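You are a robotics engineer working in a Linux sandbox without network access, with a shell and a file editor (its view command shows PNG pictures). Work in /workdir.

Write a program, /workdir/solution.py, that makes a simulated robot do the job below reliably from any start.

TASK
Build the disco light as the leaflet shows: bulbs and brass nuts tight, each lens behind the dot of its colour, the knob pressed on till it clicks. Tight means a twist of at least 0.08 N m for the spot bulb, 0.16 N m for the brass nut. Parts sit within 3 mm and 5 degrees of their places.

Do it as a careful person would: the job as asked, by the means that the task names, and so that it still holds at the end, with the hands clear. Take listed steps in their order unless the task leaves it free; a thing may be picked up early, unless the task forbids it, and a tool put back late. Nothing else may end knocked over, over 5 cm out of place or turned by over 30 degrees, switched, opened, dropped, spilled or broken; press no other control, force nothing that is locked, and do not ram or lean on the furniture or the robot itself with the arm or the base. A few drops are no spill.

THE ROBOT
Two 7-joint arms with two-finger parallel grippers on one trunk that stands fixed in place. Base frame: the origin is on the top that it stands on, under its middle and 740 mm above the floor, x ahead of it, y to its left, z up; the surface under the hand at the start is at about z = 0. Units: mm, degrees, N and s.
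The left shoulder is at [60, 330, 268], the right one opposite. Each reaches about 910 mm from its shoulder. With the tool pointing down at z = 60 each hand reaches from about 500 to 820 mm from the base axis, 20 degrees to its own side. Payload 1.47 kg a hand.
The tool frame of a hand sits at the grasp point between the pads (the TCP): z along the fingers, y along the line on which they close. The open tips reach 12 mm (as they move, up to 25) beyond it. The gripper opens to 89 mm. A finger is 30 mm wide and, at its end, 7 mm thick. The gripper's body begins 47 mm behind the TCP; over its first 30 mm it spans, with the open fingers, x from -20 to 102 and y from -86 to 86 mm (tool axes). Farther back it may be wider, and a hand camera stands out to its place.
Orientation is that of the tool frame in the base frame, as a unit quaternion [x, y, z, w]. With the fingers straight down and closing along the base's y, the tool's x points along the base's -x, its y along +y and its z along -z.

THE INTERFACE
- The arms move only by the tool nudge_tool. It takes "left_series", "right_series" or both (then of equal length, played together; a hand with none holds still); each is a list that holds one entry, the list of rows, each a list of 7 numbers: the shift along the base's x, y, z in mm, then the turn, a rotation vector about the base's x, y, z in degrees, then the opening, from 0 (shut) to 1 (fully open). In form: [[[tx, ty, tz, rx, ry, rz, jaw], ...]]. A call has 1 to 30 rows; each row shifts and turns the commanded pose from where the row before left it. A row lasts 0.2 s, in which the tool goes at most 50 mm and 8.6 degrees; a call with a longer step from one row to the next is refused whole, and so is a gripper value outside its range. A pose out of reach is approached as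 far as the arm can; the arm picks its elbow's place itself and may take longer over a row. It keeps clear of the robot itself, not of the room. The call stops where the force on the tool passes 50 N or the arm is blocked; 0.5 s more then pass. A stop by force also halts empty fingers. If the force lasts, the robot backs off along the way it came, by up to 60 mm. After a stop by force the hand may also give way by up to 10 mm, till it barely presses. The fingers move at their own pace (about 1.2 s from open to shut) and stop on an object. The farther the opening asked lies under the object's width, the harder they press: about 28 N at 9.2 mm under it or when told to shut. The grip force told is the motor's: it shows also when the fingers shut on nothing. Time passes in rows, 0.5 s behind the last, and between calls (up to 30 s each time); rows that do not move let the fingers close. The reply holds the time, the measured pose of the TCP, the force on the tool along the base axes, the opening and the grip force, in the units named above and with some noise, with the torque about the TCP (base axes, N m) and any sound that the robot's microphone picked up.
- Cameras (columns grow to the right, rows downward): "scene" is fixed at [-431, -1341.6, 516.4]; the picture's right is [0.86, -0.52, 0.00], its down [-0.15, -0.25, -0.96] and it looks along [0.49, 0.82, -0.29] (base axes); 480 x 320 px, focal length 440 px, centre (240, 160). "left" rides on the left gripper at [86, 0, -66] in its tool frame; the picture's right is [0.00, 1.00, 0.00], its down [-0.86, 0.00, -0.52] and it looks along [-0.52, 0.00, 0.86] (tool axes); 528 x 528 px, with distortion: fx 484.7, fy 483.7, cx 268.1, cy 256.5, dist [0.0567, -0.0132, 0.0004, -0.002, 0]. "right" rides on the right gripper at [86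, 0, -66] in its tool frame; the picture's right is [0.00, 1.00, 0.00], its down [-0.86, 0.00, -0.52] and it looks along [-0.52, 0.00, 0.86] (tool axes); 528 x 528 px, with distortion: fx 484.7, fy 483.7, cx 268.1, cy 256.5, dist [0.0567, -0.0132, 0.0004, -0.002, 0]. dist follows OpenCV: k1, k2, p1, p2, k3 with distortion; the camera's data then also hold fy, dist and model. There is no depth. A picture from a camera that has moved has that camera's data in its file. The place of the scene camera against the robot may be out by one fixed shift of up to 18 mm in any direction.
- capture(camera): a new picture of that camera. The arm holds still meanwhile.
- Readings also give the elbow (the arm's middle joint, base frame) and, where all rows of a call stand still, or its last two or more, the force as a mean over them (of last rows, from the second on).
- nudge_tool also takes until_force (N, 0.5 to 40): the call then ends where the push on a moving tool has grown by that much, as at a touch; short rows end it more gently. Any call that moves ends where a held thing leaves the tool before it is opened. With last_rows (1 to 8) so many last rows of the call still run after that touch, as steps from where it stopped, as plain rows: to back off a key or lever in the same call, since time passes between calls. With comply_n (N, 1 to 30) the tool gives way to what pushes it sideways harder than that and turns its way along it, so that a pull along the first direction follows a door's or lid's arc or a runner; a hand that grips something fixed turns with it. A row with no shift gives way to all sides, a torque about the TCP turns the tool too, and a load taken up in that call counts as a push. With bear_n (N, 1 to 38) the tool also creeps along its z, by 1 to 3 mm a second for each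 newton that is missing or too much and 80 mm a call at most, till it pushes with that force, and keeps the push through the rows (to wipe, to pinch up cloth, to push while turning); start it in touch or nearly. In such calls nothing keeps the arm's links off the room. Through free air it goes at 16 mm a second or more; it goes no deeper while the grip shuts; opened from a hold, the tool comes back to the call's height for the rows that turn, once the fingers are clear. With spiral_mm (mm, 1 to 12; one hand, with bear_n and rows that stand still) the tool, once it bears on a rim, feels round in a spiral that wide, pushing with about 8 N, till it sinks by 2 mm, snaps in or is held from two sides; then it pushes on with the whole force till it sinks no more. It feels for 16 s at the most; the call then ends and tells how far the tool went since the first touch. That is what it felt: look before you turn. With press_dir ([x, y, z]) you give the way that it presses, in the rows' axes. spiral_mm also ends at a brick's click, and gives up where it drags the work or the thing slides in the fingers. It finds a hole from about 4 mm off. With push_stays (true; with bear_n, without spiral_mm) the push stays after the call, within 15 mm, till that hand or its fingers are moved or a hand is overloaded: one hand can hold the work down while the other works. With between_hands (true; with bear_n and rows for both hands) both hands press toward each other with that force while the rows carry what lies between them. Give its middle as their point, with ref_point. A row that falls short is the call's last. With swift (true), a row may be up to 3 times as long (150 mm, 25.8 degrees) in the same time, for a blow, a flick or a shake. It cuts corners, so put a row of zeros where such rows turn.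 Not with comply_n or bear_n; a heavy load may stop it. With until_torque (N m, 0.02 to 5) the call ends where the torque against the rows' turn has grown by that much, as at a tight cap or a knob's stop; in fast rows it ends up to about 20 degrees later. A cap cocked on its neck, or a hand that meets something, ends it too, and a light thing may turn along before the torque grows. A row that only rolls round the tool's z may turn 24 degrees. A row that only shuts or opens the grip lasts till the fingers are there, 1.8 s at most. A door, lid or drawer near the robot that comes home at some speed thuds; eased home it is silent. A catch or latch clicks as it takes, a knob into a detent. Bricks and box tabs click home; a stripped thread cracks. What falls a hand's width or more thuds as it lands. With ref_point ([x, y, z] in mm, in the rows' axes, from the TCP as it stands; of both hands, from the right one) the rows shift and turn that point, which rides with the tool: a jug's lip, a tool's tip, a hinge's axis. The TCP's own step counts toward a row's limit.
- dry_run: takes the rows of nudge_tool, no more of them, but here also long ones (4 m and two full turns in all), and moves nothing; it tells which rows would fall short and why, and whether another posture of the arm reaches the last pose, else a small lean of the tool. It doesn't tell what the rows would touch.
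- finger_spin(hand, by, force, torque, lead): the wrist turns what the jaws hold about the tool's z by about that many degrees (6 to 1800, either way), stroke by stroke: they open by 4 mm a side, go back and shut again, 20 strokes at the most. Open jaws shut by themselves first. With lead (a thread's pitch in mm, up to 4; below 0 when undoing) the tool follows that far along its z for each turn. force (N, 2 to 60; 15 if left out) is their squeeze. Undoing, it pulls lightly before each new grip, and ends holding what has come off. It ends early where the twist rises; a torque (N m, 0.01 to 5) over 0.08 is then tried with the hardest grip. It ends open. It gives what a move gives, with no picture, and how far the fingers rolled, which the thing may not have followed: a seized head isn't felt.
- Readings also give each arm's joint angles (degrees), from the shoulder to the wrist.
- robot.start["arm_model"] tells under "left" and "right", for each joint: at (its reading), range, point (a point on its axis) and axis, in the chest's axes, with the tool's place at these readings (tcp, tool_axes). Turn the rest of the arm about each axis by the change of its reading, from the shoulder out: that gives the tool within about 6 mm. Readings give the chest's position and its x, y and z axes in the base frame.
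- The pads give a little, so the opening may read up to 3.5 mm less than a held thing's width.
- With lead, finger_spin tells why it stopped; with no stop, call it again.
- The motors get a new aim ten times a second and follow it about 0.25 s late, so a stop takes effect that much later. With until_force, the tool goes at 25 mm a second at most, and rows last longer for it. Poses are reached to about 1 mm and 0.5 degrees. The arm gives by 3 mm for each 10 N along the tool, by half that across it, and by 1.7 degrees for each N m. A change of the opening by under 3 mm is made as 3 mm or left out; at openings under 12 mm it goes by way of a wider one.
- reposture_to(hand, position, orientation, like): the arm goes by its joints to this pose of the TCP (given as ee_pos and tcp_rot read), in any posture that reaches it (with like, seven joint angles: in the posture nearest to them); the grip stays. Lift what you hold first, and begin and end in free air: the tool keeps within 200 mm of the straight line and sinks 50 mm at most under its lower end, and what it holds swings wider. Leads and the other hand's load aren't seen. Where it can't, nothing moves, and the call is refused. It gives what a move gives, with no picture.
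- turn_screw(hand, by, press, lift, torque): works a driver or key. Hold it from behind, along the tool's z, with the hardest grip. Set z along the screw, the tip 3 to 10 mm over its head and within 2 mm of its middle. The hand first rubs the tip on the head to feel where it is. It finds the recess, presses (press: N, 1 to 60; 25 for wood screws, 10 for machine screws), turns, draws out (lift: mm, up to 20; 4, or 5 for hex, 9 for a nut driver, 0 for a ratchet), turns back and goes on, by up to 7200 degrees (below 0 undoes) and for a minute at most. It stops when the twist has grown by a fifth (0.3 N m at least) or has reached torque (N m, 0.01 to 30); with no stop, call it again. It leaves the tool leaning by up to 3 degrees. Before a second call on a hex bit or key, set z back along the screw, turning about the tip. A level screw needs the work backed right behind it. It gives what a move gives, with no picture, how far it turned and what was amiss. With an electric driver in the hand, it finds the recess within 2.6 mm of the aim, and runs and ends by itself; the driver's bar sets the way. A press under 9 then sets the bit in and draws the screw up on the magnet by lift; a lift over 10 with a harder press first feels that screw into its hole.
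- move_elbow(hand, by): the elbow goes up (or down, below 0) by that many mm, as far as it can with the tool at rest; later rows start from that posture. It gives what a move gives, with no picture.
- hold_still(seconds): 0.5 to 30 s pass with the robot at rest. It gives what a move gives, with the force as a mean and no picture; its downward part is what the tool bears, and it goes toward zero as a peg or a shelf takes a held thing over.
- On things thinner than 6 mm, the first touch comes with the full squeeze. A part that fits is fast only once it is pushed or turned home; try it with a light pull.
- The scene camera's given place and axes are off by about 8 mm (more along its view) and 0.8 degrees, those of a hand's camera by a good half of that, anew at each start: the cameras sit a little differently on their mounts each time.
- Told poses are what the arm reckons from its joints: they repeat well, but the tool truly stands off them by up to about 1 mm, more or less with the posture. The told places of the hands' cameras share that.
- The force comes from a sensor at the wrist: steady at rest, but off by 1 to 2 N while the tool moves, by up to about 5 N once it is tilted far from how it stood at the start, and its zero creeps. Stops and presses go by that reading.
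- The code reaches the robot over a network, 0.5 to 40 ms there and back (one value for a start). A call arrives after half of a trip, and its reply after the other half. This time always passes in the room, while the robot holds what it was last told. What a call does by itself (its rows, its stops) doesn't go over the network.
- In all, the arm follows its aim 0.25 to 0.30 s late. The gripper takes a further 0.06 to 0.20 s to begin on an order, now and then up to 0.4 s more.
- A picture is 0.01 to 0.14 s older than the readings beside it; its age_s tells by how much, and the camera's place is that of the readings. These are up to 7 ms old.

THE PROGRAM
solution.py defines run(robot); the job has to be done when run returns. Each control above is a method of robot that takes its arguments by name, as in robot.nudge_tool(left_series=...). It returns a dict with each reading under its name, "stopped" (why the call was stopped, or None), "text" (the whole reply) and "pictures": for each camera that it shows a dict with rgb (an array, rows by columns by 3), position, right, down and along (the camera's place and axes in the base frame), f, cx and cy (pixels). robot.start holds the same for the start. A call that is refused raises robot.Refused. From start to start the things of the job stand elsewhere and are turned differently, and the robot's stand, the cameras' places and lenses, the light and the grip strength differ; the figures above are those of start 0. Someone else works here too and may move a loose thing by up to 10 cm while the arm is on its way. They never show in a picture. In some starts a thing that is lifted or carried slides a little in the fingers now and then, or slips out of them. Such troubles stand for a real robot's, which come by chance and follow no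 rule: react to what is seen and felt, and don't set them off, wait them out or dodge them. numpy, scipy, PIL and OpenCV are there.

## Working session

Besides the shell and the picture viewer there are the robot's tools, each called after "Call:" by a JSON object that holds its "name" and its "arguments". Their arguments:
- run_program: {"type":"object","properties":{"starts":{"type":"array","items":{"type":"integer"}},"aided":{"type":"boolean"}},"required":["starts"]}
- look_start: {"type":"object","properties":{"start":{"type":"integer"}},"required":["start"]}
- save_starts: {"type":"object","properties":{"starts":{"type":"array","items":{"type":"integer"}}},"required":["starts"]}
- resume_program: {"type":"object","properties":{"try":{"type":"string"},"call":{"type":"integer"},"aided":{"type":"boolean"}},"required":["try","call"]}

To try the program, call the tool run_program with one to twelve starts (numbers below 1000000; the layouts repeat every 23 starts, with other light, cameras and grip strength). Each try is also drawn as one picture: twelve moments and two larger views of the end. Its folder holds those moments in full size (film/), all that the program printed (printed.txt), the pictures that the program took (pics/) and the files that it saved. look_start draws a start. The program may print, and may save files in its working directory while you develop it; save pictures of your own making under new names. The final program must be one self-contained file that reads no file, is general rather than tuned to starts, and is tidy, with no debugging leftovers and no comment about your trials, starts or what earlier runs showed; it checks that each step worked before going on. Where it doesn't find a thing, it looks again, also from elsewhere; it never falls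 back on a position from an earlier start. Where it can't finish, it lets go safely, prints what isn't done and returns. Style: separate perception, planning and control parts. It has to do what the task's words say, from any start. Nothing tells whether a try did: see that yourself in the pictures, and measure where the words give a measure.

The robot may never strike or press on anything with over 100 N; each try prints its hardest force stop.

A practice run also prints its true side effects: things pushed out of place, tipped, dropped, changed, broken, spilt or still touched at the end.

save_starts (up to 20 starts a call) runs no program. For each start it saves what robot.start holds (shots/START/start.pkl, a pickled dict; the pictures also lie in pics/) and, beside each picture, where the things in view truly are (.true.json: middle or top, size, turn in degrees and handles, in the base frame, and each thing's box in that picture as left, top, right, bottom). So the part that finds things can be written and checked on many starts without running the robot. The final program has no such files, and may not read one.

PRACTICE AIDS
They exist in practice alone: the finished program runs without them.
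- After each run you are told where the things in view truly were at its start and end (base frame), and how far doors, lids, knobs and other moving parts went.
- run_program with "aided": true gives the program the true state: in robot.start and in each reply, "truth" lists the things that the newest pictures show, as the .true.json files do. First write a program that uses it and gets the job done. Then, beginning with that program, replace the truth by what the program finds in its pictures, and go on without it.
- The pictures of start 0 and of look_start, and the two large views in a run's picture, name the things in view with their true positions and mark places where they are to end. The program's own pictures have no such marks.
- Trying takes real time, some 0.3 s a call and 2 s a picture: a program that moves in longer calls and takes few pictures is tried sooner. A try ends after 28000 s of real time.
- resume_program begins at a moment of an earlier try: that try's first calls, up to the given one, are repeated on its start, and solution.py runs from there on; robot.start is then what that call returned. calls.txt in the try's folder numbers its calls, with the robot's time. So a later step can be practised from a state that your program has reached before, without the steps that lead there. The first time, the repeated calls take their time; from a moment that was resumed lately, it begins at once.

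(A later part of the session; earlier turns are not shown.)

```bash
cd /workdir; sed -n 1,280p src/c_see.py
```

```text
# ======================================================================================
# Perception
# ======================================================================================


class Camera:
    """What is learnt about one hand camera: how it sits on the hand and how it shows the bench."""

    def __init__(self):
        self.mount = CAMERA_MOUNT
        self.bench_colour = None
        self.is_calibrated = False

    def learn_colour(self, views):
        pixels = np.vstack([view.rgb[::6, ::6].reshape(-1, 3) for view in views])
        red, green, blue = pixels.T
        bluish = pixels[(blue > 1.2 * red) & (blue > green) & (blue < 2.5 * red) & (blue > 40)]
        brightness = bluish.sum(axis=1)
        self.bench_colour = np.median(bluish[brightness >= np.median(brightness)], axis=0)


GREY = np.array([1.15, 1.0, 0.85])  # a colourless thing, as a multiple of the bench's colour


def ramp(value, low, high):
    return np.clip((value - low) / (high - low), 0, 1)


class View:
    """One picture of a hand camera, with the pose of the tool when it was taken."""

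    def __init__(self, picture, tool_place, opening, camera):
        told = np.column_stack([picture['right'], picture['down'], picture['along']])
        self.tool = Pose(tool_place, Rotation.from_matrix(told).as_matrix() @ CAMERA_MOUNT.axes.T)
        self.camera, self.opening = camera, opening
        self.rgb = np.asarray(picture['rgb'], np.float32)
        self.focal = np.array([picture['f'], picture.get('fy', picture['f'])])
        self.centre = np.array([picture['cx'], picture['cy']])
        self.distortion = list(picture.get('dist', np.zeros(5)))

    @property
    def eye(self):
        return self.tool * self.camera.mount

    def project(self, points):
        seen = self.eye.inverse()(points)
        depth = np.maximum(seen[..., 2], 5.0)
        x, y = seen[..., 0] / depth, seen[..., 1] / depth
        k1, k2, p1, p2, k3 = self.distortion
        square = np.minimum(x * x + y * y, 1.0)
        gain = 1 + square * (k1 + square * (k2 + square * k3))
        bent = np.stack([x * gain + 2 * p1 * x * y + p2 * (square + 2 * x * x),
                         y * gain + 2 * p2 * x * y + p1 * (square + 2 * y * y)], axis=-1)
        return bent * self.focal + self.centre

    def paint(self, pieces, values, blank):
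        """A picture in which convex pieces (base frame) are filled with their values, one after the other."""
        image = np.full(self.rgb.shape[:2], blank, np.float32)
        for piece, value in zip(pieces, values):
            spots = np.clip(self.project(piece), -5000, 5000).astype(np.float32)
            cv2.fillConvexPoly(image, np.round(cv2.convexHull(spots) * 8).astype(np.int32), value, shift=3)
        return image

    def sight(self, hiding=()):
        """A test for points (n, m, 3): are they in the picture, and neither behind a finger nor under a piece?"""
        hiding = sorted(hiding, key=lambda piece: piece[:, 2].max())
        fingers = [self.tool(piece) for piece in finger_pieces(self.opening)]
        tops = self.paint(hiding + fingers, [piece[:, 2].max() - 4.5 for piece in hiding] + [1e4] * len(fingers), -1e4)
        tops = cv2.dilate(tops, np.ones((9, 9)), borderValue=1e4)
        return lambda points: points[..., 2] > cv2.remap(tops, self.project(points).astype(np.float32), None,
                                                         cv2.INTER_NEAREST, borderValue=1e4)

    @cached_property
    def slopes(self):
        """Products of the colour gradients: xx, xy and yy."""
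        smooth = cv2.GaussianBlur(self.rgb, (0, 0), 0.9)
        across, down = np.gradient(smooth, axis=1), np.gradient(smooth, axis=0)
        return np.dstack([(a * b).sum(axis=2) for a, b in ((across, across), (across, down), (down, down))])

    @cached_property
    def faintest_edge(self):
        """The least change of colour per pixel that stands out from the picture's grain."""
        return max(2.0, 2.8 * float(np.sqrt(np.median(self.slopes[::3, ::3, 0]))))

    def edge_strength(self, spots, normals):
        """Colour change per pixel along the normals (n, 2) at the spots (n, m, 2)."""
        xx, xy, yy = np.moveaxis(sample(self.slopes, spots), -1, 0)
        x, y = normals[:, :1], normals[:, 1:]
        return np.sqrt(np.maximum(xx * x * x + 2 * xy * x * y + yy * y * y, 0))

    @lru_cache(maxsize=40)
    def tint(self, name):
        """How much each pixel looks like that colour, judged against the colour of the bench."""
        colour = cv2.GaussianBlur(self.rgb, (0, 0), 0.7) / self.camera.bench_colour.astype(np.float32)
        total = colour.sum(axis=2)
        red, green, blue = np.moveaxis((colour + 0.06) / (total[..., None] + 0.18), -1, 0)
        tints = {
            'red': lambda: ramp(red - green, 0.28, 0.42),
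            'green': lambda: ramp(green - np.maximum(red, blue), 0.04, 0.16),
            'blue': lambda: ramp(blue - red, 0.12, 0.24),
            'yellow': lambda: ramp(green - blue, 0.10, 0.18) * ramp(red, 0.36, 0.42),
            'white': lambda: ramp(total, 2.8, 4.4) * ramp(blue, 0.17, 0.22) * ramp(red - blue, 0.02, 0.06),
            'paper': lambda: ramp(total, 0.8, 1.6) * ramp(red - blue, 0.04, 0.09),
            'bright': lambda: ramp(total, 0.0, 4.0),
            'foreign': lambda: np.maximum(ramp(np.ptp([red, green, blue], axis=0), 0.04, 0.09),
                                          1 - ramp(total, 0.6, 1.2))}
        return tints[name]().astype(np.float32)


def sample(image, spots):
    return cv2.remap(image, spots.astype(np.float32), None, cv2.INTER_LINEAR, borderValue=0)


# ---- Rough places: patterns in the view from above ----

CELL = 2.0
MIDDLE, SPAN = np.array([320.0, -230.0, 0.0]), 580.0  # of the stretch of bench that the hands reach


def top_view(views, tint, height, centre, reach, hiding=()):
    """A tint as it lies in a level plane, averaged over the views, and where any of them sees it."""
    steps = np.arange(-round(reach / CELL), round(reach / CELL) + 1) * CELL
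    x, y = np.meshgrid(centre[0] + steps, centre[1] + steps)
    plane = np.dstack([x, y, np.full_like(x, height)])
    total, count = np.zeros((2, *x.shape), np.float32)
    for view in views:
        seen = view.sight(hiding)(plane)
        total += seen * sample(view.tint(tint), view.project(plane))
        count += seen
    return plane, total / np.maximum(count, 1e-3), np.minimum(count, 1)


def search(views, pattern, centre, reach, hiding=(), most=12):
    """Poses within reach of the centre at which the pattern shows, the clearest first."""
    plane, tint, seen = top_view(views, pattern.tint, pattern.height, centre, reach + pattern.size, hiding)
    steps = np.arange(-round(pattern.size / CELL), round(pattern.size / CELL) + 1) * CELL
    offsets = np.dstack(np.meshgrid(steps, steps))

    def mean(region):
        kernel = (region / region.sum()).astype(np.float32)
        filtered = [cv2.filter2D(image, -1, kernel, borderType=cv2.BORDER_CONSTANT) for image in (tint * seen, seen)]
        return filtered[0] / np.maximum(filtered[1], 0.7)

    best, best_yaw = np.zeros((2, *tint.shape), np.float32)
    for yaw in pattern.yaws:
        x, y = np.moveaxis(offsets @ yawed(yaw)[:2, :2], -1, 0)
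        score = mean(pattern.inside(x, y)) - mean(pattern.around(x, y))
        best_yaw[score > best] = yaw
        best = np.maximum(best, score)
    peaks = (best == cv2.dilate(best, np.ones((15, 15)))) & (best > pattern.least)
    peaks &= np.linalg.norm(plane[..., :2] - centre[:2], axis=2) < reach
    order = np.argsort(-best[peaks])[:most]
    return [(float(score), Pose((*place[:2], pattern.floor), yawed(yaw)))
            for score, place, yaw in zip(best[peaks][order], plane[peaks][order], best_yaw[peaks][order])]


def patches(views, kind, centre, reach, heights, hiding):
    """Poses at any of these heights at which a patch of this kind's tint and size shows, the clearest first."""
    found = [each for height in heights
             for each in search(views, replace(kind.patch, height=height, floor=height), centre, reach, hiding)]
    return [pose for _, pose in sorted(found, key=lambda each: -each[0])]


def bare_spots(views, room):
    """Places with nothing but the bench's top for that far all round them."""
    plane, foreign, seen = top_view(views, 'foreign', 0, MIDDLE, SPAN)
    rooms = CELL * cv2.distanceTransform(((foreign < 0.5) * seen).astype(np.uint8), cv2.DIST_L2, 3)
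    step = int(0.7 * room / CELL)
    return plane[::step, ::step][rooms[::step, ::step] > room]


# ---- Exact places: a model's edges laid on the picture's ----


def outline(view, piece, pose):
    """Points (own frame) along the silhouette of a convex piece, and its normals in the picture."""
    spots = view.project(pose(piece))
    order = cv2.convexHull(spots.astype(np.float32), returnPoints=False)[:, 0]
    order = np.r_[order, order[0]]
    sides = np.diff(spots[order], axis=0)
    lengths = np.linalg.norm(sides, axis=1) + 1e-9
    ends = np.r_[0, np.cumsum(lengths)]
    along = np.linspace(0, ends[-1], int(np.clip(ends[-1] / 3, 12, 160)), endpoint=False)
    side = np.searchsorted(ends, along, side='right') - 1
    points = np.column_stack([np.interp(along, ends, column) for column in piece[order].T])
    return points, sides[side][:, ::-1] * (1, -1) / lengths[side][:, None]


class Edges:
    """The edges of a shape that one view should show, and where they are found in it."""

    def __init__(self, view, shape, pose, hiding=()):
        self.view = view
        shows = view.sight(hiding)
        inner = cv2.erode(view.paint(map(pose, shape.pieces), itertools.repeat(1), 0), np.ones((5, 5)))
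        points, normals = [], []
        eye_height = pose.inverse()(view.eye.place)[2]
        marks = ([mark for mark in shape.marks if mark[0, 2] < eye_height]
                 + [mark for mark in shape.under if mark[0, 2] > eye_height])
        for index, piece in enumerate(shape.pieces + marks):
            rim, across = outline(view, piece, pose)
            shown = shows(pose(rim)[None])[0]
            if index < len(shape.pieces):
                shown &= sample(inner, view.project(pose(rim))[None])[0] < 0.5
            points.append(rim[shown])
            normals.append(across[shown])
        self.points, self.normals = np.vstack(points), np.vstack(normals)
        self.spots = view.project(pose(self.points))
        self.found = self.spots
        self.weight = np.zeros(len(self.points))

    def best_shift(self, reach):
        """The shift in the picture that lays most of the outline on edges."""
        steps = np.arange(-reach, reach + 1.0)
        shifts = np.dstack(np.meshgrid(steps, steps)).reshape(-1, 2)
        strength = self.view.edge_strength(self.spots[:, None] + shifts, self.normals)
        return shifts[np.argmax((strength / (strength + 4 * self.view.faintest_edge)).sum(axis=0))]

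    def match(self, window, reach=0):
        """Find the nearest clear edge across each point, within window pixels."""
        spots = self.spots + (self.best_shift(reach) if reach else 0)
        steps = np.arange(-np.ceil(window) - 1, np.ceil(window) + 2)
        strength = self.view.edge_strength(spots[:, None] + steps[:, None] * self.normals[:, None], self.normals)
        before, here, after = strength[:, :-2], strength[:, 1:-1], strength[:, 2:]
        crest = (here >= before) & (here > after) & (here > self.view.faintest_edge)
        pick = np.argmax(crest * np.sqrt(here) / (1 + (steps[1:-1] / window) ** 2), axis=1)
        before, here, after, crest = (a[np.arange(len(pick)), pick] for a in (before, here, after, crest))
        offset = steps[1:-1][pick] + 0.5 * (after - before) / np.maximum(2 * here - before - after, 1e-6)
        self.found = spots + (crest * offset)[:, None] * self.normals
        self.weight = crest * here / (here + 2 * self.view.faintest_edge)
        return self

    def misses(self, pose):
        return ((self.view.project(pose(self.points)) - self.found) * self.normals).sum(axis=1)

    def hits(self, pose):
        pixels_per_mm = self.view.focal[0] / np.linalg.norm(pose(self.points) - self.view.eye.place, axis=1)
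        return int(((np.abs(self.misses(pose)) < np.maximum(1.2, 0.5 * pixels_per_mm)) & (self.weight > 0)).sum())


def shown_edges(views, shape, pose, hiding=()):
    edges = [Edges(view, shape, pose, hiding) for view in views]
    return [each for each in edges if len(each.points) >= 10]


def solve(misses, count):
    return least_squares(misses, np.zeros(count), loss='cauchy', f_scale=0.5, xtol=1e-4, ftol=1e-4).x


SURE, LIKELY = 0.55, 0.45  # share of its edges that a thing has to show: to be found, and to be where it was
WAYS = np.eye(6)  # in which a pose may be off: shifts along its own axes, then turns round them
ON_BENCH, UPWARD, TURNING = WAYS[:2], WAYS[2:3], WAYS[5:]


def sideways(view, pose, point=(0, 0, 0)):
    """The two ways in which one picture tells well where a point (own frame) is: across the line of sight."""
    line = pose.inverse()(view.eye.place) - point
    return np.linalg.svd(line[None])[2][1:] @ WAYS[:3]


def fit(views, shape, pose, ways, hiding=(), reach=5, settle=True):
    """The pose near this one that suits the pictures best, and the share of its edges that show."""
    spread = np.vstack(ways)
    support = 0.0
    for window, shift in ((4.0, reach), (2.5, 0), (2.0, 0)) if settle else ((4.0, reach), (2.0, reach)):
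        edges = [each.match(window, shift) for each in shown_edges(views, shape, pose, hiding)]
        if not edges:
            return pose, 0.0

        def misses(change):
            moved = pose.changed(change @ spread)
            return np.concatenate([each.misses(moved) * each.weight for each in edges] + [0.05 * change])

        pose = pose.changed(solve(misses, len(spread)) @ spread)
        hits = sum(each.hits(pose) if settle else np.count_nonzero(each.weight) for each in edges)
        support = hits / sum(len(each.points) for each in edges)
    return pose, support
```

```bash
cd /workdir; sed -n 280,545p src/c_see.py
```

```text
def attitude(tilt, heading):
    return yawed(heading) @ turn((0, tilt, 0))


def fit_any_way_up(views, kind, roughs, hiding):
    """Like fit, for a part that may have fallen and whose middle is about at one of the rough poses."""
    ways = WAYS[:5] if kind.is_round else WAYS
    rows = ((0, 1), (35, 6), (72, 12), (90, 18), (110, 12), (145, 6), (180, 1))
    any_way = [attitude(tilt, 360 * step / steps) for tilt, steps in rows for step in range(steps)]

    def evidence(found):
        return (found[1] - 0.5) * sum(len(each.points) for each in shown_edges(views, kind.shape, found[0], hiding))

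    poses = [Pose(rough.place - axes @ kind.middle, axes) for rough in roughs
             for axes in (any_way if kind.is_round else [rough.axes @ turn((tilt, 0, 0)) for tilt in (0, 15, -15)])]
    for reach, kept in ((8, 8), (5, 3), (0, 1)):
        fits = sorted((fit(views, kind.shape, pose, [ways], hiding, reach) for pose in poses), key=evidence)
        poses = [pose for pose, _ in fits[-kept:]]
    return fits[-1]


def settled(kind, pose):
    """The pose of a round part with its y level; within a few degrees of upright, it is taken to be so."""
    axis = pose.axes[:, 2] * (np.sign(pose.axes[2, 2]) if kind is BARREL else 1)
    tilt = np.degrees(np.arccos(np.clip(axis[2], -1, 1)))
    axes = attitude(tilt, bearing(axis)) if tilt > 4 else yawed(bearing(COLUMN - pose.place))
    return Pose(pose(kind.middle) - axes @ kind.middle, axes)


def calibrate(camera, views, pose):
    """Learn how the camera sits on the hand from views of the bare case; gives the case's pose."""
    spread = np.vstack([ON_BENCH, TURNING])
    for window, shift in ((5.0, 20), (4.0, 6), (2.5, 0), (2.0, 0)):
        edges = [each.match(window, shift) for each in shown_edges(views, BARE_CASE, pose)]
        mount, start = camera.mount, pose

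        def adjust(change):
            camera.mount = mount.changed(change[:6])
            return start.changed(change[6:] @ spread)

        def misses(change):
            moved = adjust(change)
            return np.concatenate([each.misses(moved) * each.weight for each in edges] + [0.05 * change])

        pose = adjust(solve(misses, 9))
    camera.is_calibrated = sum(each.hits(pose) for each in edges) > SURE * sum(len(each.points) for each in edges)
    if not camera.is_calibrated:
        camera.mount = CAMERA_MOUNT
    return pose


def colour_at(views, points):
    """Mean colour at the points over the views that show them all, as a multiple of the bench's."""
    colours = []
    for view in views:
        if view.sight()(points[None]).all():
            colours.append(sample(view.rgb, view.project(points)[None])[0].mean(axis=0) / view.camera.bench_colour)
    return np.mean(colours, axis=0) if colours else np.ones(3)


def has_colour(views, part, hiding):
    """False for a lens that does not show its colour: by its edges alone, an empty barrel passes for one."""
    if part.kind not in LENSES.values():
        return True
    points = part.pose(np.vstack([ring(8, 28.5), ring(15, 26.5)]))[None]
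    tints = [sample(view.tint(part.kind.pattern.tint), view.project(points))[view.sight(hiding)(points)]
             for view in views]
    return np.concatenate(tints).sum() > 0.15 * sum(map(len, tints))


# ---- What stands where ----

FLOORS = (0, 26, CASE_TOP, 130)  # on which a fallen part may lie: the bench, the bulbs' block, the case, the plate


class Bench:
    """What is known of the things on the bench, and how pictures add to it."""

    def __init__(self):
        self.case = None
        self.leaflet = None
        self.loose = []
        self.fitted = {}  # the pose of the part on each seat, in the case's frame
        self.bulb_holes = []
        self.top = []  # spots all over the bench's top
        self.bare = []  # those on which a part may be set down
        self.inspected = []  # places at which a close look has shown no part

    def parts(self, but=None):
        """The loose and the fitted parts, but for one loose part or the part on one seat."""
        return ([part for part in self.loose if part is not but]
                + [Part(seat.kind, self.case * pose) for seat, pose in self.fitted.items() if seat is not but])

    def stock(self, kind):
        return [part for part in self.loose if part.kind is kind]

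    def hiding(self, but=None):
        """Pieces of the things that may hide a part."""
        return ([self.case(piece) for piece in (CASE_BOX, *POSTS)]
                + [piece for part in self.parts(but) for piece in part.pieces()])

    def fit_case(self, views, pose, ways, held=(), **options):
        """Lay the marks of the case and of what is fitted to it on the pictures."""
        marks = [place(mark) for seat, place in self.fitted.items()
                 for mark in seat.kind.shape.pieces + seat.kind.shape.marks]
        hiding = [piece for seat, place in self.fitted.items() for piece in Part(seat.kind, pose * place).pieces()]
        return fit(views, Shape([CASE_BOX], DOTS + SOCKETS + STUDS + marks), pose, ways, hiding + list(held), **options)

    def find_case(self, views):
        """Look for the bare case by its sockets, and later by its outline near where it stood."""
        if self.fitted:
            peaks = search(views, CASE_PATTERN, self.case.place, 160, most=2)
            roughs = [self.case] + [found * spun(side) for _, found in peaks for side in (0, 180)]
        else:
            peaks = search(views, SOCKETS_PATTERN, MIDDLE, SPAN, most=2)
            roughs = [found * spun(side) * Pose((0, -LAMP_Y, 0)) for _, found in peaks for side in (0, 180)]
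        fits = [self.fit_case(views, rough, (ON_BENCH, TURNING), reach=16, settle=False) for rough in roughs]
        pose, support = max(fits, key=lambda each: each[1], default=(None, 0))
        if support > SURE and views[0].camera.is_calibrated:
            pose, support = self.fit_case(views, pose, (ON_BENCH, TURNING))
        if support > SURE:
            self.case = pose
        return support > SURE

    def track_case(self, view, seat, held):
        """Lay the case on a picture of one of its seats again; False if it is not where it was."""
        spot = seat.pose(seat.kind.seated).place
        ways = [sideways(view, self.case, spot)]
        if seat.kind in (KNOB, BULB):  # later, too little of the case itself shows to tell how it is turned
            ways.append(TURNING)
        hiding = Part(held.kind, view.tool * held.pose).pieces()
        pose, support = self.fit_case([view], self.case, ways, hiding, reach=8)
        is_there = support > LIKELY and np.linalg.norm(pose(spot) - self.case(spot)) < 4
        if is_there:
            self.case = pose
        return is_there

    def shows_on(self, view, seat):
        """Whether one picture shows the part on this seat where it is believed to be."""
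        kind, pose = seat.kind, self.case * self.fitted[seat]
        ways = [sideways(view, pose, kind.size[2] * UP)]
        fitted, support = fit([view], kind.standing, pose, ways, self.hiding(but=seat), reach=8)
        return (support > SURE and np.linalg.norm(fitted.place - pose.place) < 2.5
                and has_colour([view], Part(kind, fitted), self.hiding(but=seat)))

    def check_seat(self, views, seat):
        """Tell by pictures from several sides whether its part has gone onto this seat."""
        kind = seat.kind
        if kind in LENSES.values() and seat not in self.fitted:  # one that has fallen near its barrel looks too alike
            return
        fits = [fit(views, kind.standing, self.case * seat.pose(height), [ON_BENCH, UPWARD], self.hiding(but=seat))
                for height in (kind.home, kind.seated)]
        pose, support = max(fits, key=lambda each: each[1])
        x, y, height = self.case.inverse()(pose.place)
        self.fitted.pop(seat, None)
        if (support > SURE and flat_distance((x, y), (seat.x, seat.y)) < 3 and height < kind.seated + kind.slack
                and has_colour(views, Part(kind, pose), self.hiding())):
            self.fitted[seat] = seat.pose(np.clip(height, kind.home, kind.seated))

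    def dot_colours(self, views):
        colours = [colour_at(views, self.case(ring(4, CASE_TOP, 8, (x, DOT_Y)))) / GREY for x in LAMP_X]
        order = max(itertools.permutations(range(3)),
                    key=lambda order: sum(colour[i] for colour, i in zip(colours, order)))
        return [LENS_COLOURS[i] for i in order]

    def find_leaflet(self, views):
        self.leaflet = next((pose for _, pose in search(views, LEAFLET_PATTERN, self.case((0, 200, 0)), 300)
                             if pose.inverse()(self.case.place)[1] < -60), self.leaflet)

    def is_on_case(self, place):
        return (np.abs(self.case.inverse()(place)[:2]) < (155, 65)).all()

    def is_taken(self, place):
        """True at a known part and within the leaflet, whose drawings look like parts."""
        x, y, _ = self.leaflet.inverse()(place)
        return abs(x) < 210 and y > 0 or any(part.covers(place) for part in self.parts())

    def floor_at(self, place):
        """The highest of the FLOORS that there is at this place."""
        if self.is_on_case(place):
            return FLOORS[2 + any(seat.kind is BARREL for seat in self.fitted)]
        return FLOORS[any(flat_distance(place, hole) < 35 for hole in self.bulb_holes)]

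    def sightings(self, views, kind):
        """Poses at which the views show an upright part of this kind that is not yet known, the surest first."""
        found = []
        for score, rough in search(views, kind.pattern, MIDDLE, SPAN):
            if self.is_on_case(rough.place) or self.is_taken(rough(kind.middle)):
                continue
            if kind.is_round:  # any turn suits it, so let it face the arm
                rough = Pose(rough.place, yawed(bearing(COLUMN - rough.place)))
            pose, support = fit(views, kind.standing, rough, [ON_BENCH] + [TURNING] * (not kind.is_round),
                                self.hiding())
            if kind in (KNOB, NUT):
                middle, top = (colour_at(views, pose(ring(radius, kind.size[2], 8))).sum() for radius in (1, 7))
                support *= (middle < 0.8 * top) == (kind is NUT)
            if support > SURE:
                found.append((score * support, pose))
        return [pose for _, pose in sorted(found, key=lambda each: -each[0])]

    def take_stock(self, views, kinds):
        """Look for one upright loose part for each of the kinds."""
        for kind in dict.fromkeys(kinds):
            self.loose += [Part(kind, pose) for pose in self.sightings(views, kind)[:kinds.count(kind)]]
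        self.bulb_holes = [part.pose.place for part in self.loose if part.kind is BULB]

    def check_stock(self, views):
        """Forget the loose parts that are no longer where they were."""
        for part in list(self.loose):
            pose, support = fit(views, part.kind.standing, part.pose, [WAYS[:3]], self.hiding(but=part))
            if support < SURE or np.linalg.norm(pose.place - part.pose.place) > 3:
                self.loose.remove(part)

    def suspects(self, views, kind):
        """Rough poses of the middles of what may be a missing part of this kind, the likeliest first."""
        lowest = min(kind.size - kind.middle)
        sockets = [self.case((x, LAMP_Y, 64)) for x in LAMP_X]
        found = [pose * Pose(kind.middle) for pose in self.sightings(views, kind)]
        for pose in sorted(patches(views, kind, MIDDLE, SPAN, np.add(FLOORS, lowest), self.hiding()),
                           key=lambda pose: sum(flat_distance(pose.place, each) < 20 for each in self.inspected)):
            if (not self.is_taken(pose.place) and pose.place[2] <= self.floor_at(pose.place) + lowest
                    and all(flat_distance(pose.place, each.place) > 30 for each in found)
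                    and all(np.linalg.norm(pose.place - socket) > 25 for socket in sockets)):
                found.append(pose)
        return found

    def identify(self, views, kind, rough):
        """Take a part into stock if the views show one near the rough pose of its middle, whichever way up."""
        views, hiding = [view for view in views if view.sight()(rough.place[None, None]).all()], self.hiding()
        heights = np.arange(max(rough.place[2] - 24, 2), rough.place[2] + 25, 6)
        near = patches(views, kind, rough.place, 45, heights, hiding)
        clearest = [pose for pose in near if not self.is_taken(pose.place)][:1]
        pose, support = fit_any_way_up(views, kind, [rough, *clearest], hiding)
        if support > SURE and not self.is_taken(pose(kind.middle)) and has_colour(views, Part(kind, pose), hiding):
            self.loose.append(Part(kind, settled(kind, pose) if kind.is_round else pose))
        else:
            self.inspected.append(rough.place)

    def track_part(self, view, part):
        """Lay a loose part on a picture again; False if it is not where it was."""
        kind = part.kind
        ways = [sideways(view, part.pose, kind.size[2] * UP)] + [TURNING] * (not kind.is_round)
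        pose, support = fit([view], kind.standing, part.pose, ways, self.hiding(but=part), reach=8)
        if support > SURE:
            part.pose = pose
        return support > SURE


def first_hold(view, held):
    """The pose in the tool of a part that has just been gripped."""
    pose = view.tool * held.pose
    fitted, support = fit([view], held.kind.standing, pose, [sideways(view, pose, held.kind.size[2] * UP)], reach=8)
    return view.tool.inverse() * fitted if support > SURE else held.pose


def present_hold(view, held):
    """The pose in the tool of a part that may have slid or swung between the pads; None if it cannot be told."""
    pose = view.tool * held.pose
    (slid, sliding), (swung, swinging) = (fit([view], held.kind.shape, pose, ways, reach=30)
                                          for ways in ([UPWARD], [WAYS[::2]]))
    if max(sliding, swinging) < SURE:
        return None
    return view.tool.inverse() * (swung if swinging > sliding + 0.25 or sliding < SURE else slid)
```

```bash
cd /workdir; cat src/d_kin.py
```

```text
# ======================================================================================
# Planning
# ======================================================================================


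class Kinematics:
    """One arm's joints, from the robot's own arm model. Postures keep the elbow on top."""

    JOINT_MARGIN = np.array([10, 25, 10, 0.8, 10, 10, 12])
    STRAIGHTEST_ELBOW = 28.0

    def __init__(self, model, chest):
        self.reading = np.array(model['at'], float)
        self.range = np.array(model['range'], float)
        self.points = np.array(model['point'], float) + chest
        self.axes = np.array(model['axis'], float)
        self.axes /= np.linalg.norm(self.axes, axis=1, keepdims=True)
        self.tool = Pose(np.array(model['tcp']) + chest,
                         Rotation.from_matrix(np.array(model['tool_axes']).T).as_matrix())

    def chain(self, joints):
        """The tool's pose, and a point and the direction of each joint axis."""
        moved, points, axes = Pose(np.zeros(3)), [], []
        for point, axis, angle in zip(self.points, self.axes, joints - self.reading):
            points.append(moved(point))
            axes.append(moved.axes @ axis)
            about = turn(axis * angle)
            moved = moved * Pose(point - about @ point, about)
        return moved * self.tool, np.array(points), np.array(axes)

    def tool_pose(self, joints):
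        return self.chain(joints)[0]

    def posture(self, pose):
        """Joint angles that reach the pose with room to spare, or None."""
        swing = bearing(pose([0, 0, -245]) - self.points[0]) * np.sign(self.axes[0, 2])
        joints = np.array([swing, -10, 0, 125, 0, 70, 0], float)
        wrong = self.tool_pose(joints).axes.T @ pose.axes
        roll = np.degrees(np.arctan2(wrong[1, 0] - wrong[0, 1], wrong[0, 0] + wrong[1, 1]))
        joints[6] = roll * np.sign(self.axes[6] @ self.tool.axes[:, 2])
        for _ in range(30):
            tool, points, axes = self.chain(joints)
            error = np.r_[(pose.place - tool.place) / 300, np.radians(turn_vector(pose.axes @ tool.axes.T))]
            jacobian = np.r_[np.cross(axes, tool.place - points).T / 300, axes.T]
            inverse = jacobian.T @ np.linalg.inv(jacobian @ jacobian.T + 1e-4 * np.eye(6))
            untwist = -np.radians(joints) * (0, 0, 0.7, 0, 0.2, 0, 0)
            step = np.degrees(inverse @ (error - jacobian @ untwist) + untwist)
            joints += step * min(1.0, 25 / max(np.abs(step).max(), 1e-9))
            if np.abs(step).max() < 0.1:
                break
        joints[6] = wrapped(joints[6])
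        inside = np.minimum(joints - self.range[:, 0], self.range[:, 1] - joints) > self.JOINT_MARGIN
        if np.abs(error).max() < 3e-3 and inside.all() and joints[3] > self.STRAIGHTEST_ELBOW:
            return joints
        return None


# ---- Where to look from ----

ABOVE_ALL = 400.0  # a height at which the hands pass over everything on the bench
LEFT_PARKED = Pose(LEFT_COLUMN + yawed(10) @ (180, 0, 430), tool_axes(190))
RIGHT_PARKED = Pose(COLUMN + yawed(-85) @ (330, 0, ABOVE_ALL), tool_axes(95))


def camera_pose(target, distance, heading, steepness):
    """Tool pose whose camera looks at target along heading, that steeply downward."""
    axes = tool_axes(heading, 58.92 - steepness)
    eye = np.asarray(target, float) - distance * axes @ CAMERA_MOUNT.axes[:, 2]
    return Pose(eye - axes @ CAMERA_MOUNT.place, axes)


def survey_poses(shift=0):
    """Poses whose pictures together cover the bench within reach."""
    near = [(swing + shift, 250, 500, 72) for swing in (-85, -50, -15, 20, 55, 90)]
    far = [(swing + shift, 520, 500, 86) for swing in (65, 35, 5, -25, -55)]
    return [camera_pose(COLUMN + yawed(swing) @ (radius, 0, 0), distance, swing + 180, steepness)
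            for swing, radius, distance, steepness in near + far]


def over(spot, height, roll=0):
    """Fingers down over the spot, or as near to it as the arm comfortably gets."""
    swing = bearing(spot - COLUMN)
    radius = np.clip(flat_distance(spot, COLUMN), 250, 570)
    return Pose(COLUMN + yawed(swing) @ (radius, 0, height), tool_axes(swing + 180 + roll))


def calibration_poses(case):
    return ([over(case((along, 0, 0)), 320, roll) for along, roll in ((-80, -110), (80, 0), (-40, 110))]
            + [over(case.place, 215, roll) for roll in (120, 40, -40, -120)])


# ---- Keeping clear ----

@dataclass
class Solid:
    """An obstacle: a box with these half sizes, widened by a radius round its z and by a skin all round."""
    pose: Pose
    half: tuple
    radius: float = 0.0
    skin: float = 0.0

    def distance(self, points):
        x, y, cap = (np.abs((points - self.pose.place) @ self.pose.axes) - self.half).T
        side = np.hypot(np.maximum(x, 0), np.maximum(y, 0)) + np.minimum(np.maximum(x, y), 0) - self.radius
        return np.hypot(np.maximum(side, 0), np.maximum(cap, 0)) + np.minimum(np.maximum(side, cap), 0) - self.skin


class Wall:
    """What stands behind the bench: about square to the leaflet, and beyond all of the bench's top that shows."""

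    def __init__(self, leaflet, top):
        self.normals = np.array([yawed(skew) @ leaflet.axes[:, 1] for skew in range(-25, 26, 5)]).T
        self.reaches = (top @ self.normals).max(axis=0)

    def distance(self, points):
        return (self.reaches - points @ self.normals).min(axis=1)


def pillar(place, radius, top, bottom=-50.0):
    return Solid(Pose((*place[:2], (top + bottom) / 2)), (0, 0, (top - bottom) / 2), radius)


BENCH_AND_ROBOT = [
    Solid(Pose((0, 0, -100)), (2000, 2000, 100)),
    pillar((0, 0), 50, 80), Solid(Pose((-30, 0, 90)), (96, 29, 12)),
    Solid(Pose((-22, 0, 100), turn((0, -13, 0))) * Pose((0, 0, 350)), (24, 17, 350), 12),
    Solid(Pose(COLUMN + (17, 0, 64.5)), (0, 0, 9.5), skin=67),  # the room that the robot keeps round its arm's foot
    Solid(Pose(COLUMN + (7, 0, 176.5)), (0, 0, 123.5), skin=64),
    Solid(Pose(LEFT_COLUMN + 400 * UP, yawed(LEFT_PARKED.yaw)), (0, 62, 200), 87),
    pillar(LEFT_PARKED.place, 115, 700, LEFT_PARKED.place[2] - 25),
    *(pillar(column, radius, top) for column in (COLUMN, LEFT_COLUMN) for radius, top in ((48, 160), (65, 14)))]
LOOSE_THINGS = Solid(Pose((0, 0, 0)), (2000, 2000, 80))  # the layer in which they stand, wherever they are moved to


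def part_solids(part):
    solids = []
    for piece in part.kind.shape.pieces:
        middle, half = (piece.max(axis=0) + piece.min(axis=0)) / 2, np.ptp(piece, axis=0) / 2
        radius = half[0] * (part.kind is not PLATE)
        solids.append(Solid(part.pose * Pose(middle), half - (radius, radius, 0), radius))
    return solids


def obstacles(bench, but=None):
    """Everything that the working hand has to keep clear of, but for one loose part or the part on one seat."""
    solids = BENCH_AND_ROBOT + [pillar(hole, 36, 26) for hole in bench.bulb_holes]
    if bench.leaflet:
        solids.append(Solid(bench.leaflet * Pose((0, 0, 0), turn((-27, 0, 0))) * Pose((0, 48, 150)), (214, 52, 152)))
        solids.append(Wall(bench.leaflet, bench.top))
    if bench.case:
        solids.append(Solid(bench.case, (155, 65, CASE_TOP)))
        solids += [pillar(bench.case((x, LAMP_Y, 0)), 23, 64) for x in LAMP_X]
        solids += [pillar(bench.case((x, LAMP_Y, 0)), radius, top)
                   for x in POST_X for radius, top in ((6, 129), (3, 147))]
        solids += [solid for part in bench.parts(but) for solid in part_solids(part)]
    return solids


def surface(pieces, spacing):
    """Points about that far apart on the faces of convex pieces."""
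    points = []
    for piece in pieces:
        for a, b, c in piece[ConvexHull(piece).simplices]:
            count = int(max(np.linalg.norm([a - b, b - c, c - a], axis=1)) / spacing) + 1
            u, v = np.dstack(np.meshgrid(*[np.linspace(0, 1, count + 1)] * 2)).reshape(-1, 2).T
            points.append((a + np.outer(u, b - a) + np.outer(v, c - a))[u + v < 1.001])
    points = np.vstack(points)
    _, kept = np.unique(np.round(points / spacing), axis=0, return_index=True)
    return np.vstack([points[kept], *(piece for piece in pieces if len(piece) <= 12)])


@lru_cache(maxsize=None)
def hand_surface(opening):
    return np.vstack([surface(finger_pieces(opening), 6), surface(BODY_PIECES, 14)])


@lru_cache(maxsize=None)
def part_surface(kind):
    return surface(kind.shape.pieces, 8)


def tool_points(opening, held=None):
    """The surface of the hand and of the part that it holds, in the tool's frame."""
    hand = hand_surface(round(opening))
    return np.vstack([hand, held.pose(part_surface(held.kind))]) if held else hand


def clearances(solids, points, poses):
    """How near the points of the tool come to each solid over these poses."""
    placed = np.vstack([pose(points) for pose in poses])
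    return np.array([solid.distance(placed).min() for solid in solids])


def backed(pose, distance):
    return pose.changed((0, 0, -distance, 0, 0, 0))


def detours(start, goal):
    """Poses high over the bench by way of which the hand may get round something."""
    swings = [bearing(end.place - COLUMN) for end in (start, goal)]
    rolls = [wrapped(end.yaw - swing) for end, swing in zip((start, goal), swings)] + [-80, 80]
    for height, radius, share, roll in itertools.product((280, ABOVE_ALL), (210, 300), (0.5, 0.9, 0.1), rolls):
        swing = swings[0] + share * (swings[1] - swings[0])
        yield Pose(COLUMN + yawed(swing) @ (radius, 0, height), tool_axes(swing + 180 + roll))


def route(kinematics, start, joints, goal, points, solids):
    """The lowest clear way by the joints, from behind start to behind goal: pairs of pose and posture."""
    room = np.minimum(25, np.minimum(*(clearances(solids, points, [end]) for end in (start, goal))) - 3)

    def is_free(*poses):
        return (clearances(solids, points, poses) > room).all()

    def is_open(first, last):
        postures = np.linspace(first[1], last[1], int(np.abs(last[1] - first[1]).max() / 3) + 4)[1:-1]
        return is_free(*map(kinematics.tool_pose, postures))

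    def stages(poses):
        return [(pose, posture) for pose in poses if (posture := kinematics.posture(pose)) is not None]

    def behind(end):
        return stages(itertools.takewhile(is_free, (backed(end, rise) for rise in range(40, 241, 40))))

    firsts, lasts = [(start, joints)] + behind(start), stages([goal]) + behind(goal)
    for i, j in sorted(np.ndindex(len(firsts), len(lasts)), key=lambda pair: sum(pair) + max(pair)):
        if is_open(firsts[i], lasts[j]):
            return [firsts[i], lasts[j]]
    for via in stages(filter(is_free, detours(start, goal))):
        first, last = (next((end for end in ends if is_open(end, via)), None) for ends in (firsts, lasts))
        if first and last:
            return [first, via, last]
    return None


# ---- Where the hand works ----

FINGER_GAP = 5.0  # between an open finger and the part
HOVER = 85.0  # how far back the hand looks and travels
SPIN_START, SPIN_STROKE = -80.0, 170.0  # the wrist's angles while it screws


def open_for(kind):
    return kind.width + 2 * FINGER_GAP


def grip_frame(kind, lean=0.0, offset=0.0):
    """The tool in the frame of the part that it holds. A leaning hand grips with its pads' low corners."""
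    along = np.clip(0.6 * lean, -11, 11)
    axes = tool_axes(0, lean)
    height = kind.grip + (15 - abs(along)) * abs(np.sin(np.radians(lean)))
    return Pose((offset, 0, height) - axes @ (along, 0, tip_depth(kind.width)), axes)


def press_frame(kind, lean):
    """The tool in the frame of a part on whose top its shut finger tips stand."""
    axes = tool_axes(0, lean)
    return Pose(kind.size[2] * UP - axes @ (14 * np.sign(lean), 0, tip_depth(0)), axes)


def turning_frames(kind, tilt):
    """Ways to take a part that lies at this tilt and to set it down again: nearer to upright, or else as it is.

    Each is a cost, the opening, the tool in the part's frame, and the part over the spot where it is let go.
    """
    points = np.vstack(kind.shape.pieces)
    ways = [*itertools.product(kind.swings, (-20, -30, -40, -48, -62), (0,)),
            *itertools.product((0,), (0, 20, -20, 35, -35, 50, -50), (0, 90))]
    for (swing, lean, heading), side, alongs in itertools.product(ways, (0, 180), ((0, 4, -4), (8, 11), (-8, -11))):
        tilts = tilt, max(tilt - swing, min(tilt, 74) * (kind is BULB))
        lying, turned = (Pose((0, 0, 0), attitude(each, 0)) for each in tilts)
        lying, turned = (pose.raised(-pose(points)[:, 2].min()) for pose in (lying, turned))
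        turned = turned.shifted(-turned(kind.middle) * (1, 1, 0))
        axes = lying.axes.T @ tool_axes(heading, lean) @ yawed(side)
        across = points @ axes[:, 1]
        width, frames = min(np.ptp(across), FULL_OPENING - 2 * FINGER_GAP), []
        for depth, along, share in itertools.product((16, 10, 6, 4, 2), alongs, (0, 0.27, -0.27)):
            aside = share * np.ptp(kind.widest)
            spot = (kind.widest.mean() + aside) * UP
            off_middle = spot @ axes[:, 1] - across.min() - width / 2
            grip = Pose(spot - axes @ (along, off_middle, tip_depth(width) - depth), axes)
            short, fall = (max(1.2 - (pose * grip)(tool_points(width))[:, 2].min(), 0) for pose in (lying, turned))
            if not short and fall < 6:
                cost = 0.3 * (turned.tilt + abs(along) + abs(aside) + heading) + 60 / depth + 4 * fall
                frames.append((cost + 70 * (not swing), width + 2 * FINGER_GAP, grip, turned.raised(fall)))
        yield from sorted(frames, key=itemgetter(0))[:1]


def grip_rise(kind):
    """How far the fingers have to rise from their grip to be clear of the part."""
    return max(kind.size[2] - kind.grip + 8, 30)


@dataclass(eq=False)
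class Station:
    """Where the hand works on a part, and the way down to there: from hover by above to low."""
    base: Pose  # of the part
    grip: Pose  # the tool in the part's frame
    opening: float
    rise: float
    slanted: bool = False  # the last stretch goes along the fingers, not straight down
    part: Part = None  # the loose one that is taken there
    spin: float = 0.0  # of the grip round the part's axis
    cost: float = 0.0
    sequel: 'Station' = None  # where the part is to go from here

    @property
    def low(self):
        return self.base * spun(self.spin) * self.grip

    @property
    def above(self):
        low = self.low
        return backed(low, -self.rise / low.axes[2, 2]) if self.slanted else low.raised(self.rise)

    @property
    def hover(self):
        return backed(self.above, HOVER)


class Planner:
    """Chooses stations and routes for the working hand among the things that are known."""

    def __init__(self, bench, kinematics):
        self.bench, self.kinematics = bench, kinematics
        self.shunned = []  # poses of the tool that the arm has set out for in vain

    def route(self, start, joints, goal, opening, held=None, but=None):
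        solids = obstacles(self.bench, but) + [LOOSE_THINGS]
        return route(self.kinematics, start, joints, goal, tool_points(opening, held), solids)

    def poses_round(self, spot):
        """Poses from which the camera sees the spot closely, from as many sides as the arm manages."""
        solids = obstacles(self.bench) + [LOOSE_THINGS, pillar(spot, 60, spot[2] + 40)]
        sides = [[camera_pose(spot, distance, bearing(COLUMN - spot) + side, steepness)
                  for distance in (250, 310, 380) for steepness in (52, 64, 78, 90)] for side in range(-150, 180, 60)]
        poses = [next((pose for pose in side if clearances(solids, tool_points(FULL_OPENING), [pose]).min() > 20
                       and self.kinematics.posture(pose) is not None), None) for side in sides]
        return [pose for pose in poses if pose]

    def cost(self, station, solids, screwed=0.0):
        """How awkward the station is, if the hand is to screw that far down there; None if it cannot be done."""
        low = station.low
        askew = abs(low.axes[2, 1])
        if low.axes[2, 2] > -0.4 or askew > 0.35:
            return None
        poses = [low, station.above, station.hover]
        if screwed:
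            poses += [low.changed((0, 0, screwed, 0, 0, roll)) for roll in np.linspace(0, SPIN_STROKE, 8)]
        postures = []
        for pose in poses[:4] + poses[4:][-1:]:
            postures.append(self.kinematics.posture(pose))
            if postures[-1] is None:
                return None
        if screwed and postures[0][6] > 0:
            return None
        near = [solid for solid in solids if solid.distance(low.place[None])[0] < 300]
        room = clearances(near, tool_points(station.opening), poses)
        if room.min() < 1.0:
            return None
        wrist = abs(postures[0][6] - SPIN_START * bool(screwed))
        folded = max(max(posture[3] for posture in postures) - 175, 0)
        locked = max(20 - min(np.hypot(posture[1], posture[5]) for posture in postures), 0)  # two pairs of axes in line
        shunned = sum(np.exp(-np.linalg.norm(turn_vector(pose.axes @ low.axes.T)) / 20)
                      for pose in self.shunned if np.linalg.norm(pose.place - low.place) < 25)
        cramped = (0.1 * np.maximum(14 - room, 0) ** 2 + 2 * np.maximum(5 - room, 0) ** 2).sum()
        return float(cramped + (wrist / 50) ** 2 + folded ** 2 + locked ** 2 + 100 * (askew + shunned))

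    def options(self, kind, station, but=None, **cost_options):
        """The station at those spins at which it can be done, the easiest first."""
        solids = obstacles(self.bench, but)
        spins = [replace(station, spin=spin) for spin in kind.turns]
        return sorted((replace(each, cost=each.cost + cost) for each in spins
                       if (cost := self.cost(each, solids, **cost_options)) is not None), key=attrgetter('cost'))

    def for_placing(self, seat, grip):
        kind = seat.kind
        base = self.bench.case * seat.pose(kind.seated)
        return self.options(kind, Station(base, grip, open_for(kind), kind.depth + 8))

    def for_pressing(self, seat):
        kind, base = seat.kind, self.bench.case * self.bench.fitted[seat]
        stations = [Station(base, press_frame(kind, lean), 0, 10, cost=0.4 * abs(lean))
                    for lean in (0, 15, -15, 30, -30)]
        return sorted((each for station in stations for each in self.options(kind, station, seat)),
                      key=attrgetter('cost'))

    def for_screwing(self, seat):
        kind, pose = seat.kind, self.bench.fitted[seat]
        station = Station(self.bench.case * pose, grip_frame(kind), open_for(kind) + 8, grip_rise(kind))
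        return self.options(kind, station, seat, screwed=max(pose.place[2] - kind.home, 1))

    def passable(self, picks):
        """Those of the easiest stations at loose parts from which there is a clear way on to their sequels."""
        return (pick for pick in sorted(picks, key=lambda pick: pick.cost + pick.sequel.cost)[:12]
                if self.route(pick.hover, self.kinematics.posture(pick.hover), pick.sequel.hover, pick.opening,
                              Part(pick.part.kind, pick.grip.inverse()), pick.part))

    def for_taking(self, seat):
        """Stations at the loose parts from which one can be put on the seat."""
        kind, picks = seat.kind, []
        for lean, offset, lift in kind.grips:
            sagging = max(abs(offset) - 55, 0)
            cost = 0.4 * abs(lean) + 45 * abs(offset) / kind.size[0] + 20 * lift + 2 * sagging
            if any(pick.cost + pick.sequel.cost < cost for pick in picks):
                continue
            grip = grip_frame(kind, lean, offset).raised(lift)
            for place in self.for_placing(seat, grip)[:1]:
                for part in filter(attrgetter('is_ready'), self.bench.stock(kind)):
                    station = Station(part.pose, grip, open_for(kind), grip_rise(kind), kind is not BULB, part,
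                                      cost=cost, sequel=place)
                    picks += self.options(kind, station, part)[:4]
        return self.passable(picks)

    def for_turning(self, part):
        """Stations at a part from which it can be set down on a bare spot, nearer to upright if it has fallen."""
        kind, picks = part.kind, []
        spots = sorted(self.bench.bare, key=lambda spot: flat_distance(spot, part.middle)
                       + 3 * abs(flat_distance(spot, COLUMN) - 380))[:8]
        for cost, opening, grip, turned in sorted(turning_frames(kind, part.pose.tilt), key=itemgetter(0)):
            if any(pick.cost + pick.sequel.cost < cost for pick in picks):
                break
            takes = self.options(kind, Station(part.pose, grip, opening, 45, True, part, cost=cost), part)[:3]
            places = (self.options(kind, Station(Pose(spot), turned * grip, opening, 30, True), part) for spot in spots)
            for place in next(filter(None, places), [])[:1] if takes else []:
                picks += [replace(take, sequel=place) for take in takes]
        return self.passable(picks)
```

```bash
cd /workdir; cat src/e_control.py; cat build.py ed.py; cat t29.py t30.py
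```

```text
# ======================================================================================
# Control
# ======================================================================================

SQUEEZE = 11.0  # how far under a part's width the fingers are sent
TOUCH = 5.0  # the push that counts as a touch
STILL = np.zeros(6)


class Setback(Exception):
    """A step did not work out."""


class Refusal(Setback):
    """The robot would not make a move."""


def need(success, trouble):
    if not success:
        raise Setback(trouble)
    return success


def row_between(start, end):
    return np.r_[end.place - start.place, turn_vector(end.axes @ start.axes.T)]


class Arm:
    """Moves one arm and its fingers, and keeps what the robot last told of them."""

    def __init__(self, robot, hand):
        self.robot, self.hand = robot, hand
        self.reply = robot.start
        self.kinematics = Kinematics(robot.start['arm_model'][hand], np.array(robot.start['chest position']))
        self.aim = self.pose
        self.opening = FULL_OPENING
        self.held = None  # the part in the fingers, with its pose in the tool's frame
        self.way_out = []  # (direction, height) of the stretches that lead back into free air, the last one first
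        self.sounds = ''

    def reading(self, name):
        return self.reply[f'{self.hand}_{name}']

    @property
    def pose(self):
        return Pose(self.reading('ee_pos'), Rotation.from_quat(self.reading('tcp_rot')).as_matrix())

    @property
    def joints(self):
        return np.array(self.reading('joint angles'), float)

    @property
    def width(self):
        return float(self.reading('gripper_width'))

    def _ask(self, control, **arguments):
        try:
            return getattr(self.robot, control)(**arguments)
        except self.robot.Refused as refusal:
            raise Refusal(f'the robot refused a move: {refusal}') from refusal

    def _act(self, control, aim=None, **arguments):
        """Run a control; gives why it was stopped. Rows count from the aim, which the readings scatter round."""
        self.reply = self._ask(control, **arguments)
        self.sounds += str(self.reply.get('heard') or '')
        stopped = str(self.reply['stopped'] or '')
        if aim and not stopped and np.linalg.norm(aim.place - self.pose.place) > 6:
            stopped = 'the arm fell short'
        self.aim = between(aim, self.pose, 0.3) if aim and not stopped else self.pose
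        if self.held and (self.width < self.opening + SQUEEZE - 4 or 'left the tool' in stopped):
            kind, self.held = self.held.kind, None
            raise Setback(f'the {kind.name} slipped out of the fingers')
        return stopped

    def _series(self, rows):
        return {f'{self.hand}_series': [[[*map(float, row), self.opening / FULL_OPENING] for row in rows]]}

    def _glide(self, target, step, **options):
        start, whole = self.aim, row_between(self.aim, target)
        count = int(np.ceil(max(np.linalg.norm(whole[:3]) / step, np.linalg.norm(whole[3:]) / 7)))
        for done in range(0, count if np.abs(whole).max() > 0.25 else 0, 30):
            rows = min(30, count - done)
            aim = between(start, target, (done + rows) / count)
            if stopped := self._act('nudge_tool', aim, **self._series([whole / count] * rows), **options):
                return stopped
        return ''

    def reaches(self, poses):
        """Whether the robot reckons that the tool can go straight from pose to pose."""
        rows = [row_between(*pair) for pair in zip([self.aim, *poses], poses)]
        return 'fall short' not in self._ask('dry_run', **self._series(rows))['text']

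    def move(self, target):
        """Go straight to the target, through free air."""
        need(not self._glide(target, 30), 'the hand was stopped on its way')

    def feel(self, target, step=2.0):
        """Go gently toward the target; True at a touch."""
        stopped = self._glide(target, step, until_force=TOUCH)
        need(not stopped or 'force' in stopped, 'the hand was stopped on its way')
        return bool(stopped)

    def descend(self, start, end, step=5.0):
        """Feel the way down from start to end, and note the way back; True at a touch."""
        self.move(start)
        self.way_out.append((start.place - end.place, start.place[2]))
        return self.feel(end, step)

    def withdraw(self, keep=0):
        """Go back the way that the hand came down, but for its first `keep` stretches."""
        while len(self.way_out) > keep:
            direction, height = self.way_out[-1]
            self.move(self.aim.shifted(direction * max(height - self.aim.place[2], 0) / direction[2]))
            self.way_out.pop()

    def _reposture(self, pose, joints):
        return self._act('reposture_to', pose, hand=self.hand, position=pose.place.tolist(), like=joints.tolist(),
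                         orientation=Rotation.from_matrix(pose.axes).as_quat().tolist())

    def swing(self, goal, joints):
        """Go by the joints, in short legs. A leg that the robot finds no way for is gone in straight pieces."""
        postures = np.linspace(self.joints, joints, int(abs(joints[0] - self.joints[0]) / 50) + 2)
        for pose, start, end in zip([*map(self.kinematics.tool_pose, postures[1:-1]), goal], postures, postures[1:]):
            try:
                stopped = self._reposture(pose, end)
            except Refusal:
                for piece in [*map(self.kinematics.tool_pose, np.linspace(start, end, 7)[1:-1]), pose]:
                    self.move(piece)
                continue
            if stopped:
                self._reposture(self.kinematics.tool_pose(start), start)
                raise Setback('the arm was stopped on its way')

    def open_to(self, opening):
        self.held, self.opening = None, float(np.clip(opening, 0, FULL_OPENING))
        self._act('nudge_tool', self.aim, **self._series([STILL]))

    def clasp(self, width):
        """Shut the fingers on a part of this width; False if they do not meet one."""
        self.open_to(width - SQUEEZE)
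        return abs(self.width - width) < 3

    def press(self, force):
        """Push straight down for a while, then ease off."""
        self._act('nudge_tool', **self._series([STILL] * 15), bear_n=force, press_dir=[0, 0, -1])
        self._act('nudge_tool', **self._series([np.r_[UP * 0.2 * force, 0, 0, 0]] * 2))

    def seek_hole(self, radius):
        """Press down what the fingers hold and feel round with it till it sinks."""
        self._act('nudge_tool', **self._series([STILL] * 5), bear_n=10, spiral_mm=radius, press_dir=[0, 0, -1])

    def screw(self, kind, degrees):
        """Screw the part that stands between the fingers; gives how far they rolled and whether it came tight."""
        stopped = self._act('finger_spin', hand=self.hand, by=degrees, force=15, torque=kind.torque, lead=kind.pitch)
        rolled = self.reply.get('fingers rolled', 0)
        self.open_to(open_for(kind))
        slipping = rolled < degrees / 2 and re.search(r'slip, at about ([\d.]+)', stopped)
        return rolled, 'rose to the torque' in stopped or bool(slipping) and float(slipping[1]) > 0.8 * kind.torque

    def picture(self):
        return self._ask('capture', camera=self.hand)['pictures'][self.hand]
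import sys,glob
parts=sorted(glob.glob('src/*.py'))+sys.argv[1:]
open('solution.py','w').write(''.join(open(p).read() for p in parts))
def sub(path, old, new, count=1):
    path='/workdir/'+path
    s=open(path).read()
    assert old in s, (path, old)
    open(path,'w').write(s.replace(old,new,count))
def cut(path, start, end, new):
    """replace from start (inclusive) to end (exclusive)"""
    path='/workdir/'+path
    s=open(path).read(); i=s.index(start); j=s.index(end,i) if end else len(s)
    open(path,'w').write(s[:i]+new+s[j:])
exec(open('dev.py').read())
# replay logged inspections: t29.py run name [max]
def inspections(r):
    V,cam=loadrun(r); cam.is_calibrated=True; last=0
    for l in open(f'runs/{r}/spy.txt'):
        m=re.match(r'(\d+) capture',l)
        if m: last=int(m[1])
        m=re.match(r'   inspect (.*?) \[(.*?)\] (\d+) views: (.*)',l)
        if m:
            i=[v.n for v in V].index(last); n=min(int(m[3]),6)
            yield KINDS[m[1]],Pose([float(x) for x in m[2].split()]),V[i-n+1:i+1],m[4]
if __name__=='__main__':
  for spec in sys.argv[1:]:
    r,name,most=spec.split(',')
    for kind,rough,views,was in [x for x in inspections(r) if name in x[0].name][:int(most)]:
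        b=bench_of(views[-1].log); n=len(b.loose); b.identify(views,kind,rough); msg='nothing'
        if len(b.loose)>n:
            p=b.loose[-1]; msg=f'{p.middle} tilt {p.pose.tilt:.0f}'
        print(r,kind.name,rough.place,was,'->',msg,flush=True)
exec(open('t24.py').read().split("if __name__")[0])
V,cam=loadrun('034_start120'); cam.is_calibrated=True
g=[v for v in V if 848<v.n<880 and v.tag.endswith('survey>look_from')]; nxt=[v for v in V if v.n>g[-1].n][0]; b=bench_of(nxt.log); print(len(g),[p.kind.name for p in b.loose])
b.loose=[p for p in b.loose if p.kind is not NUT]
print([s.place for s in b.suspects(g,NUT)])
for r,name in (('034_start118','knob'),('034_start120','knob')):
    b,P,V=state(r,name); part=b.stock(KINDS[name])[0]; t0=time.time()
    for g in list(P.for_turning(part))[:2]: print(r,f'{g.cost:.0f}+{g.sequel.cost:.0f} open {g.opening:.0f} dir',g.low.axes[:,2],'tilt',round((g.sequel.low*g.grip.inverse()).tilt),P.kinematics.posture(g.low),g.sequel.base.place,time.time()-t0)
```

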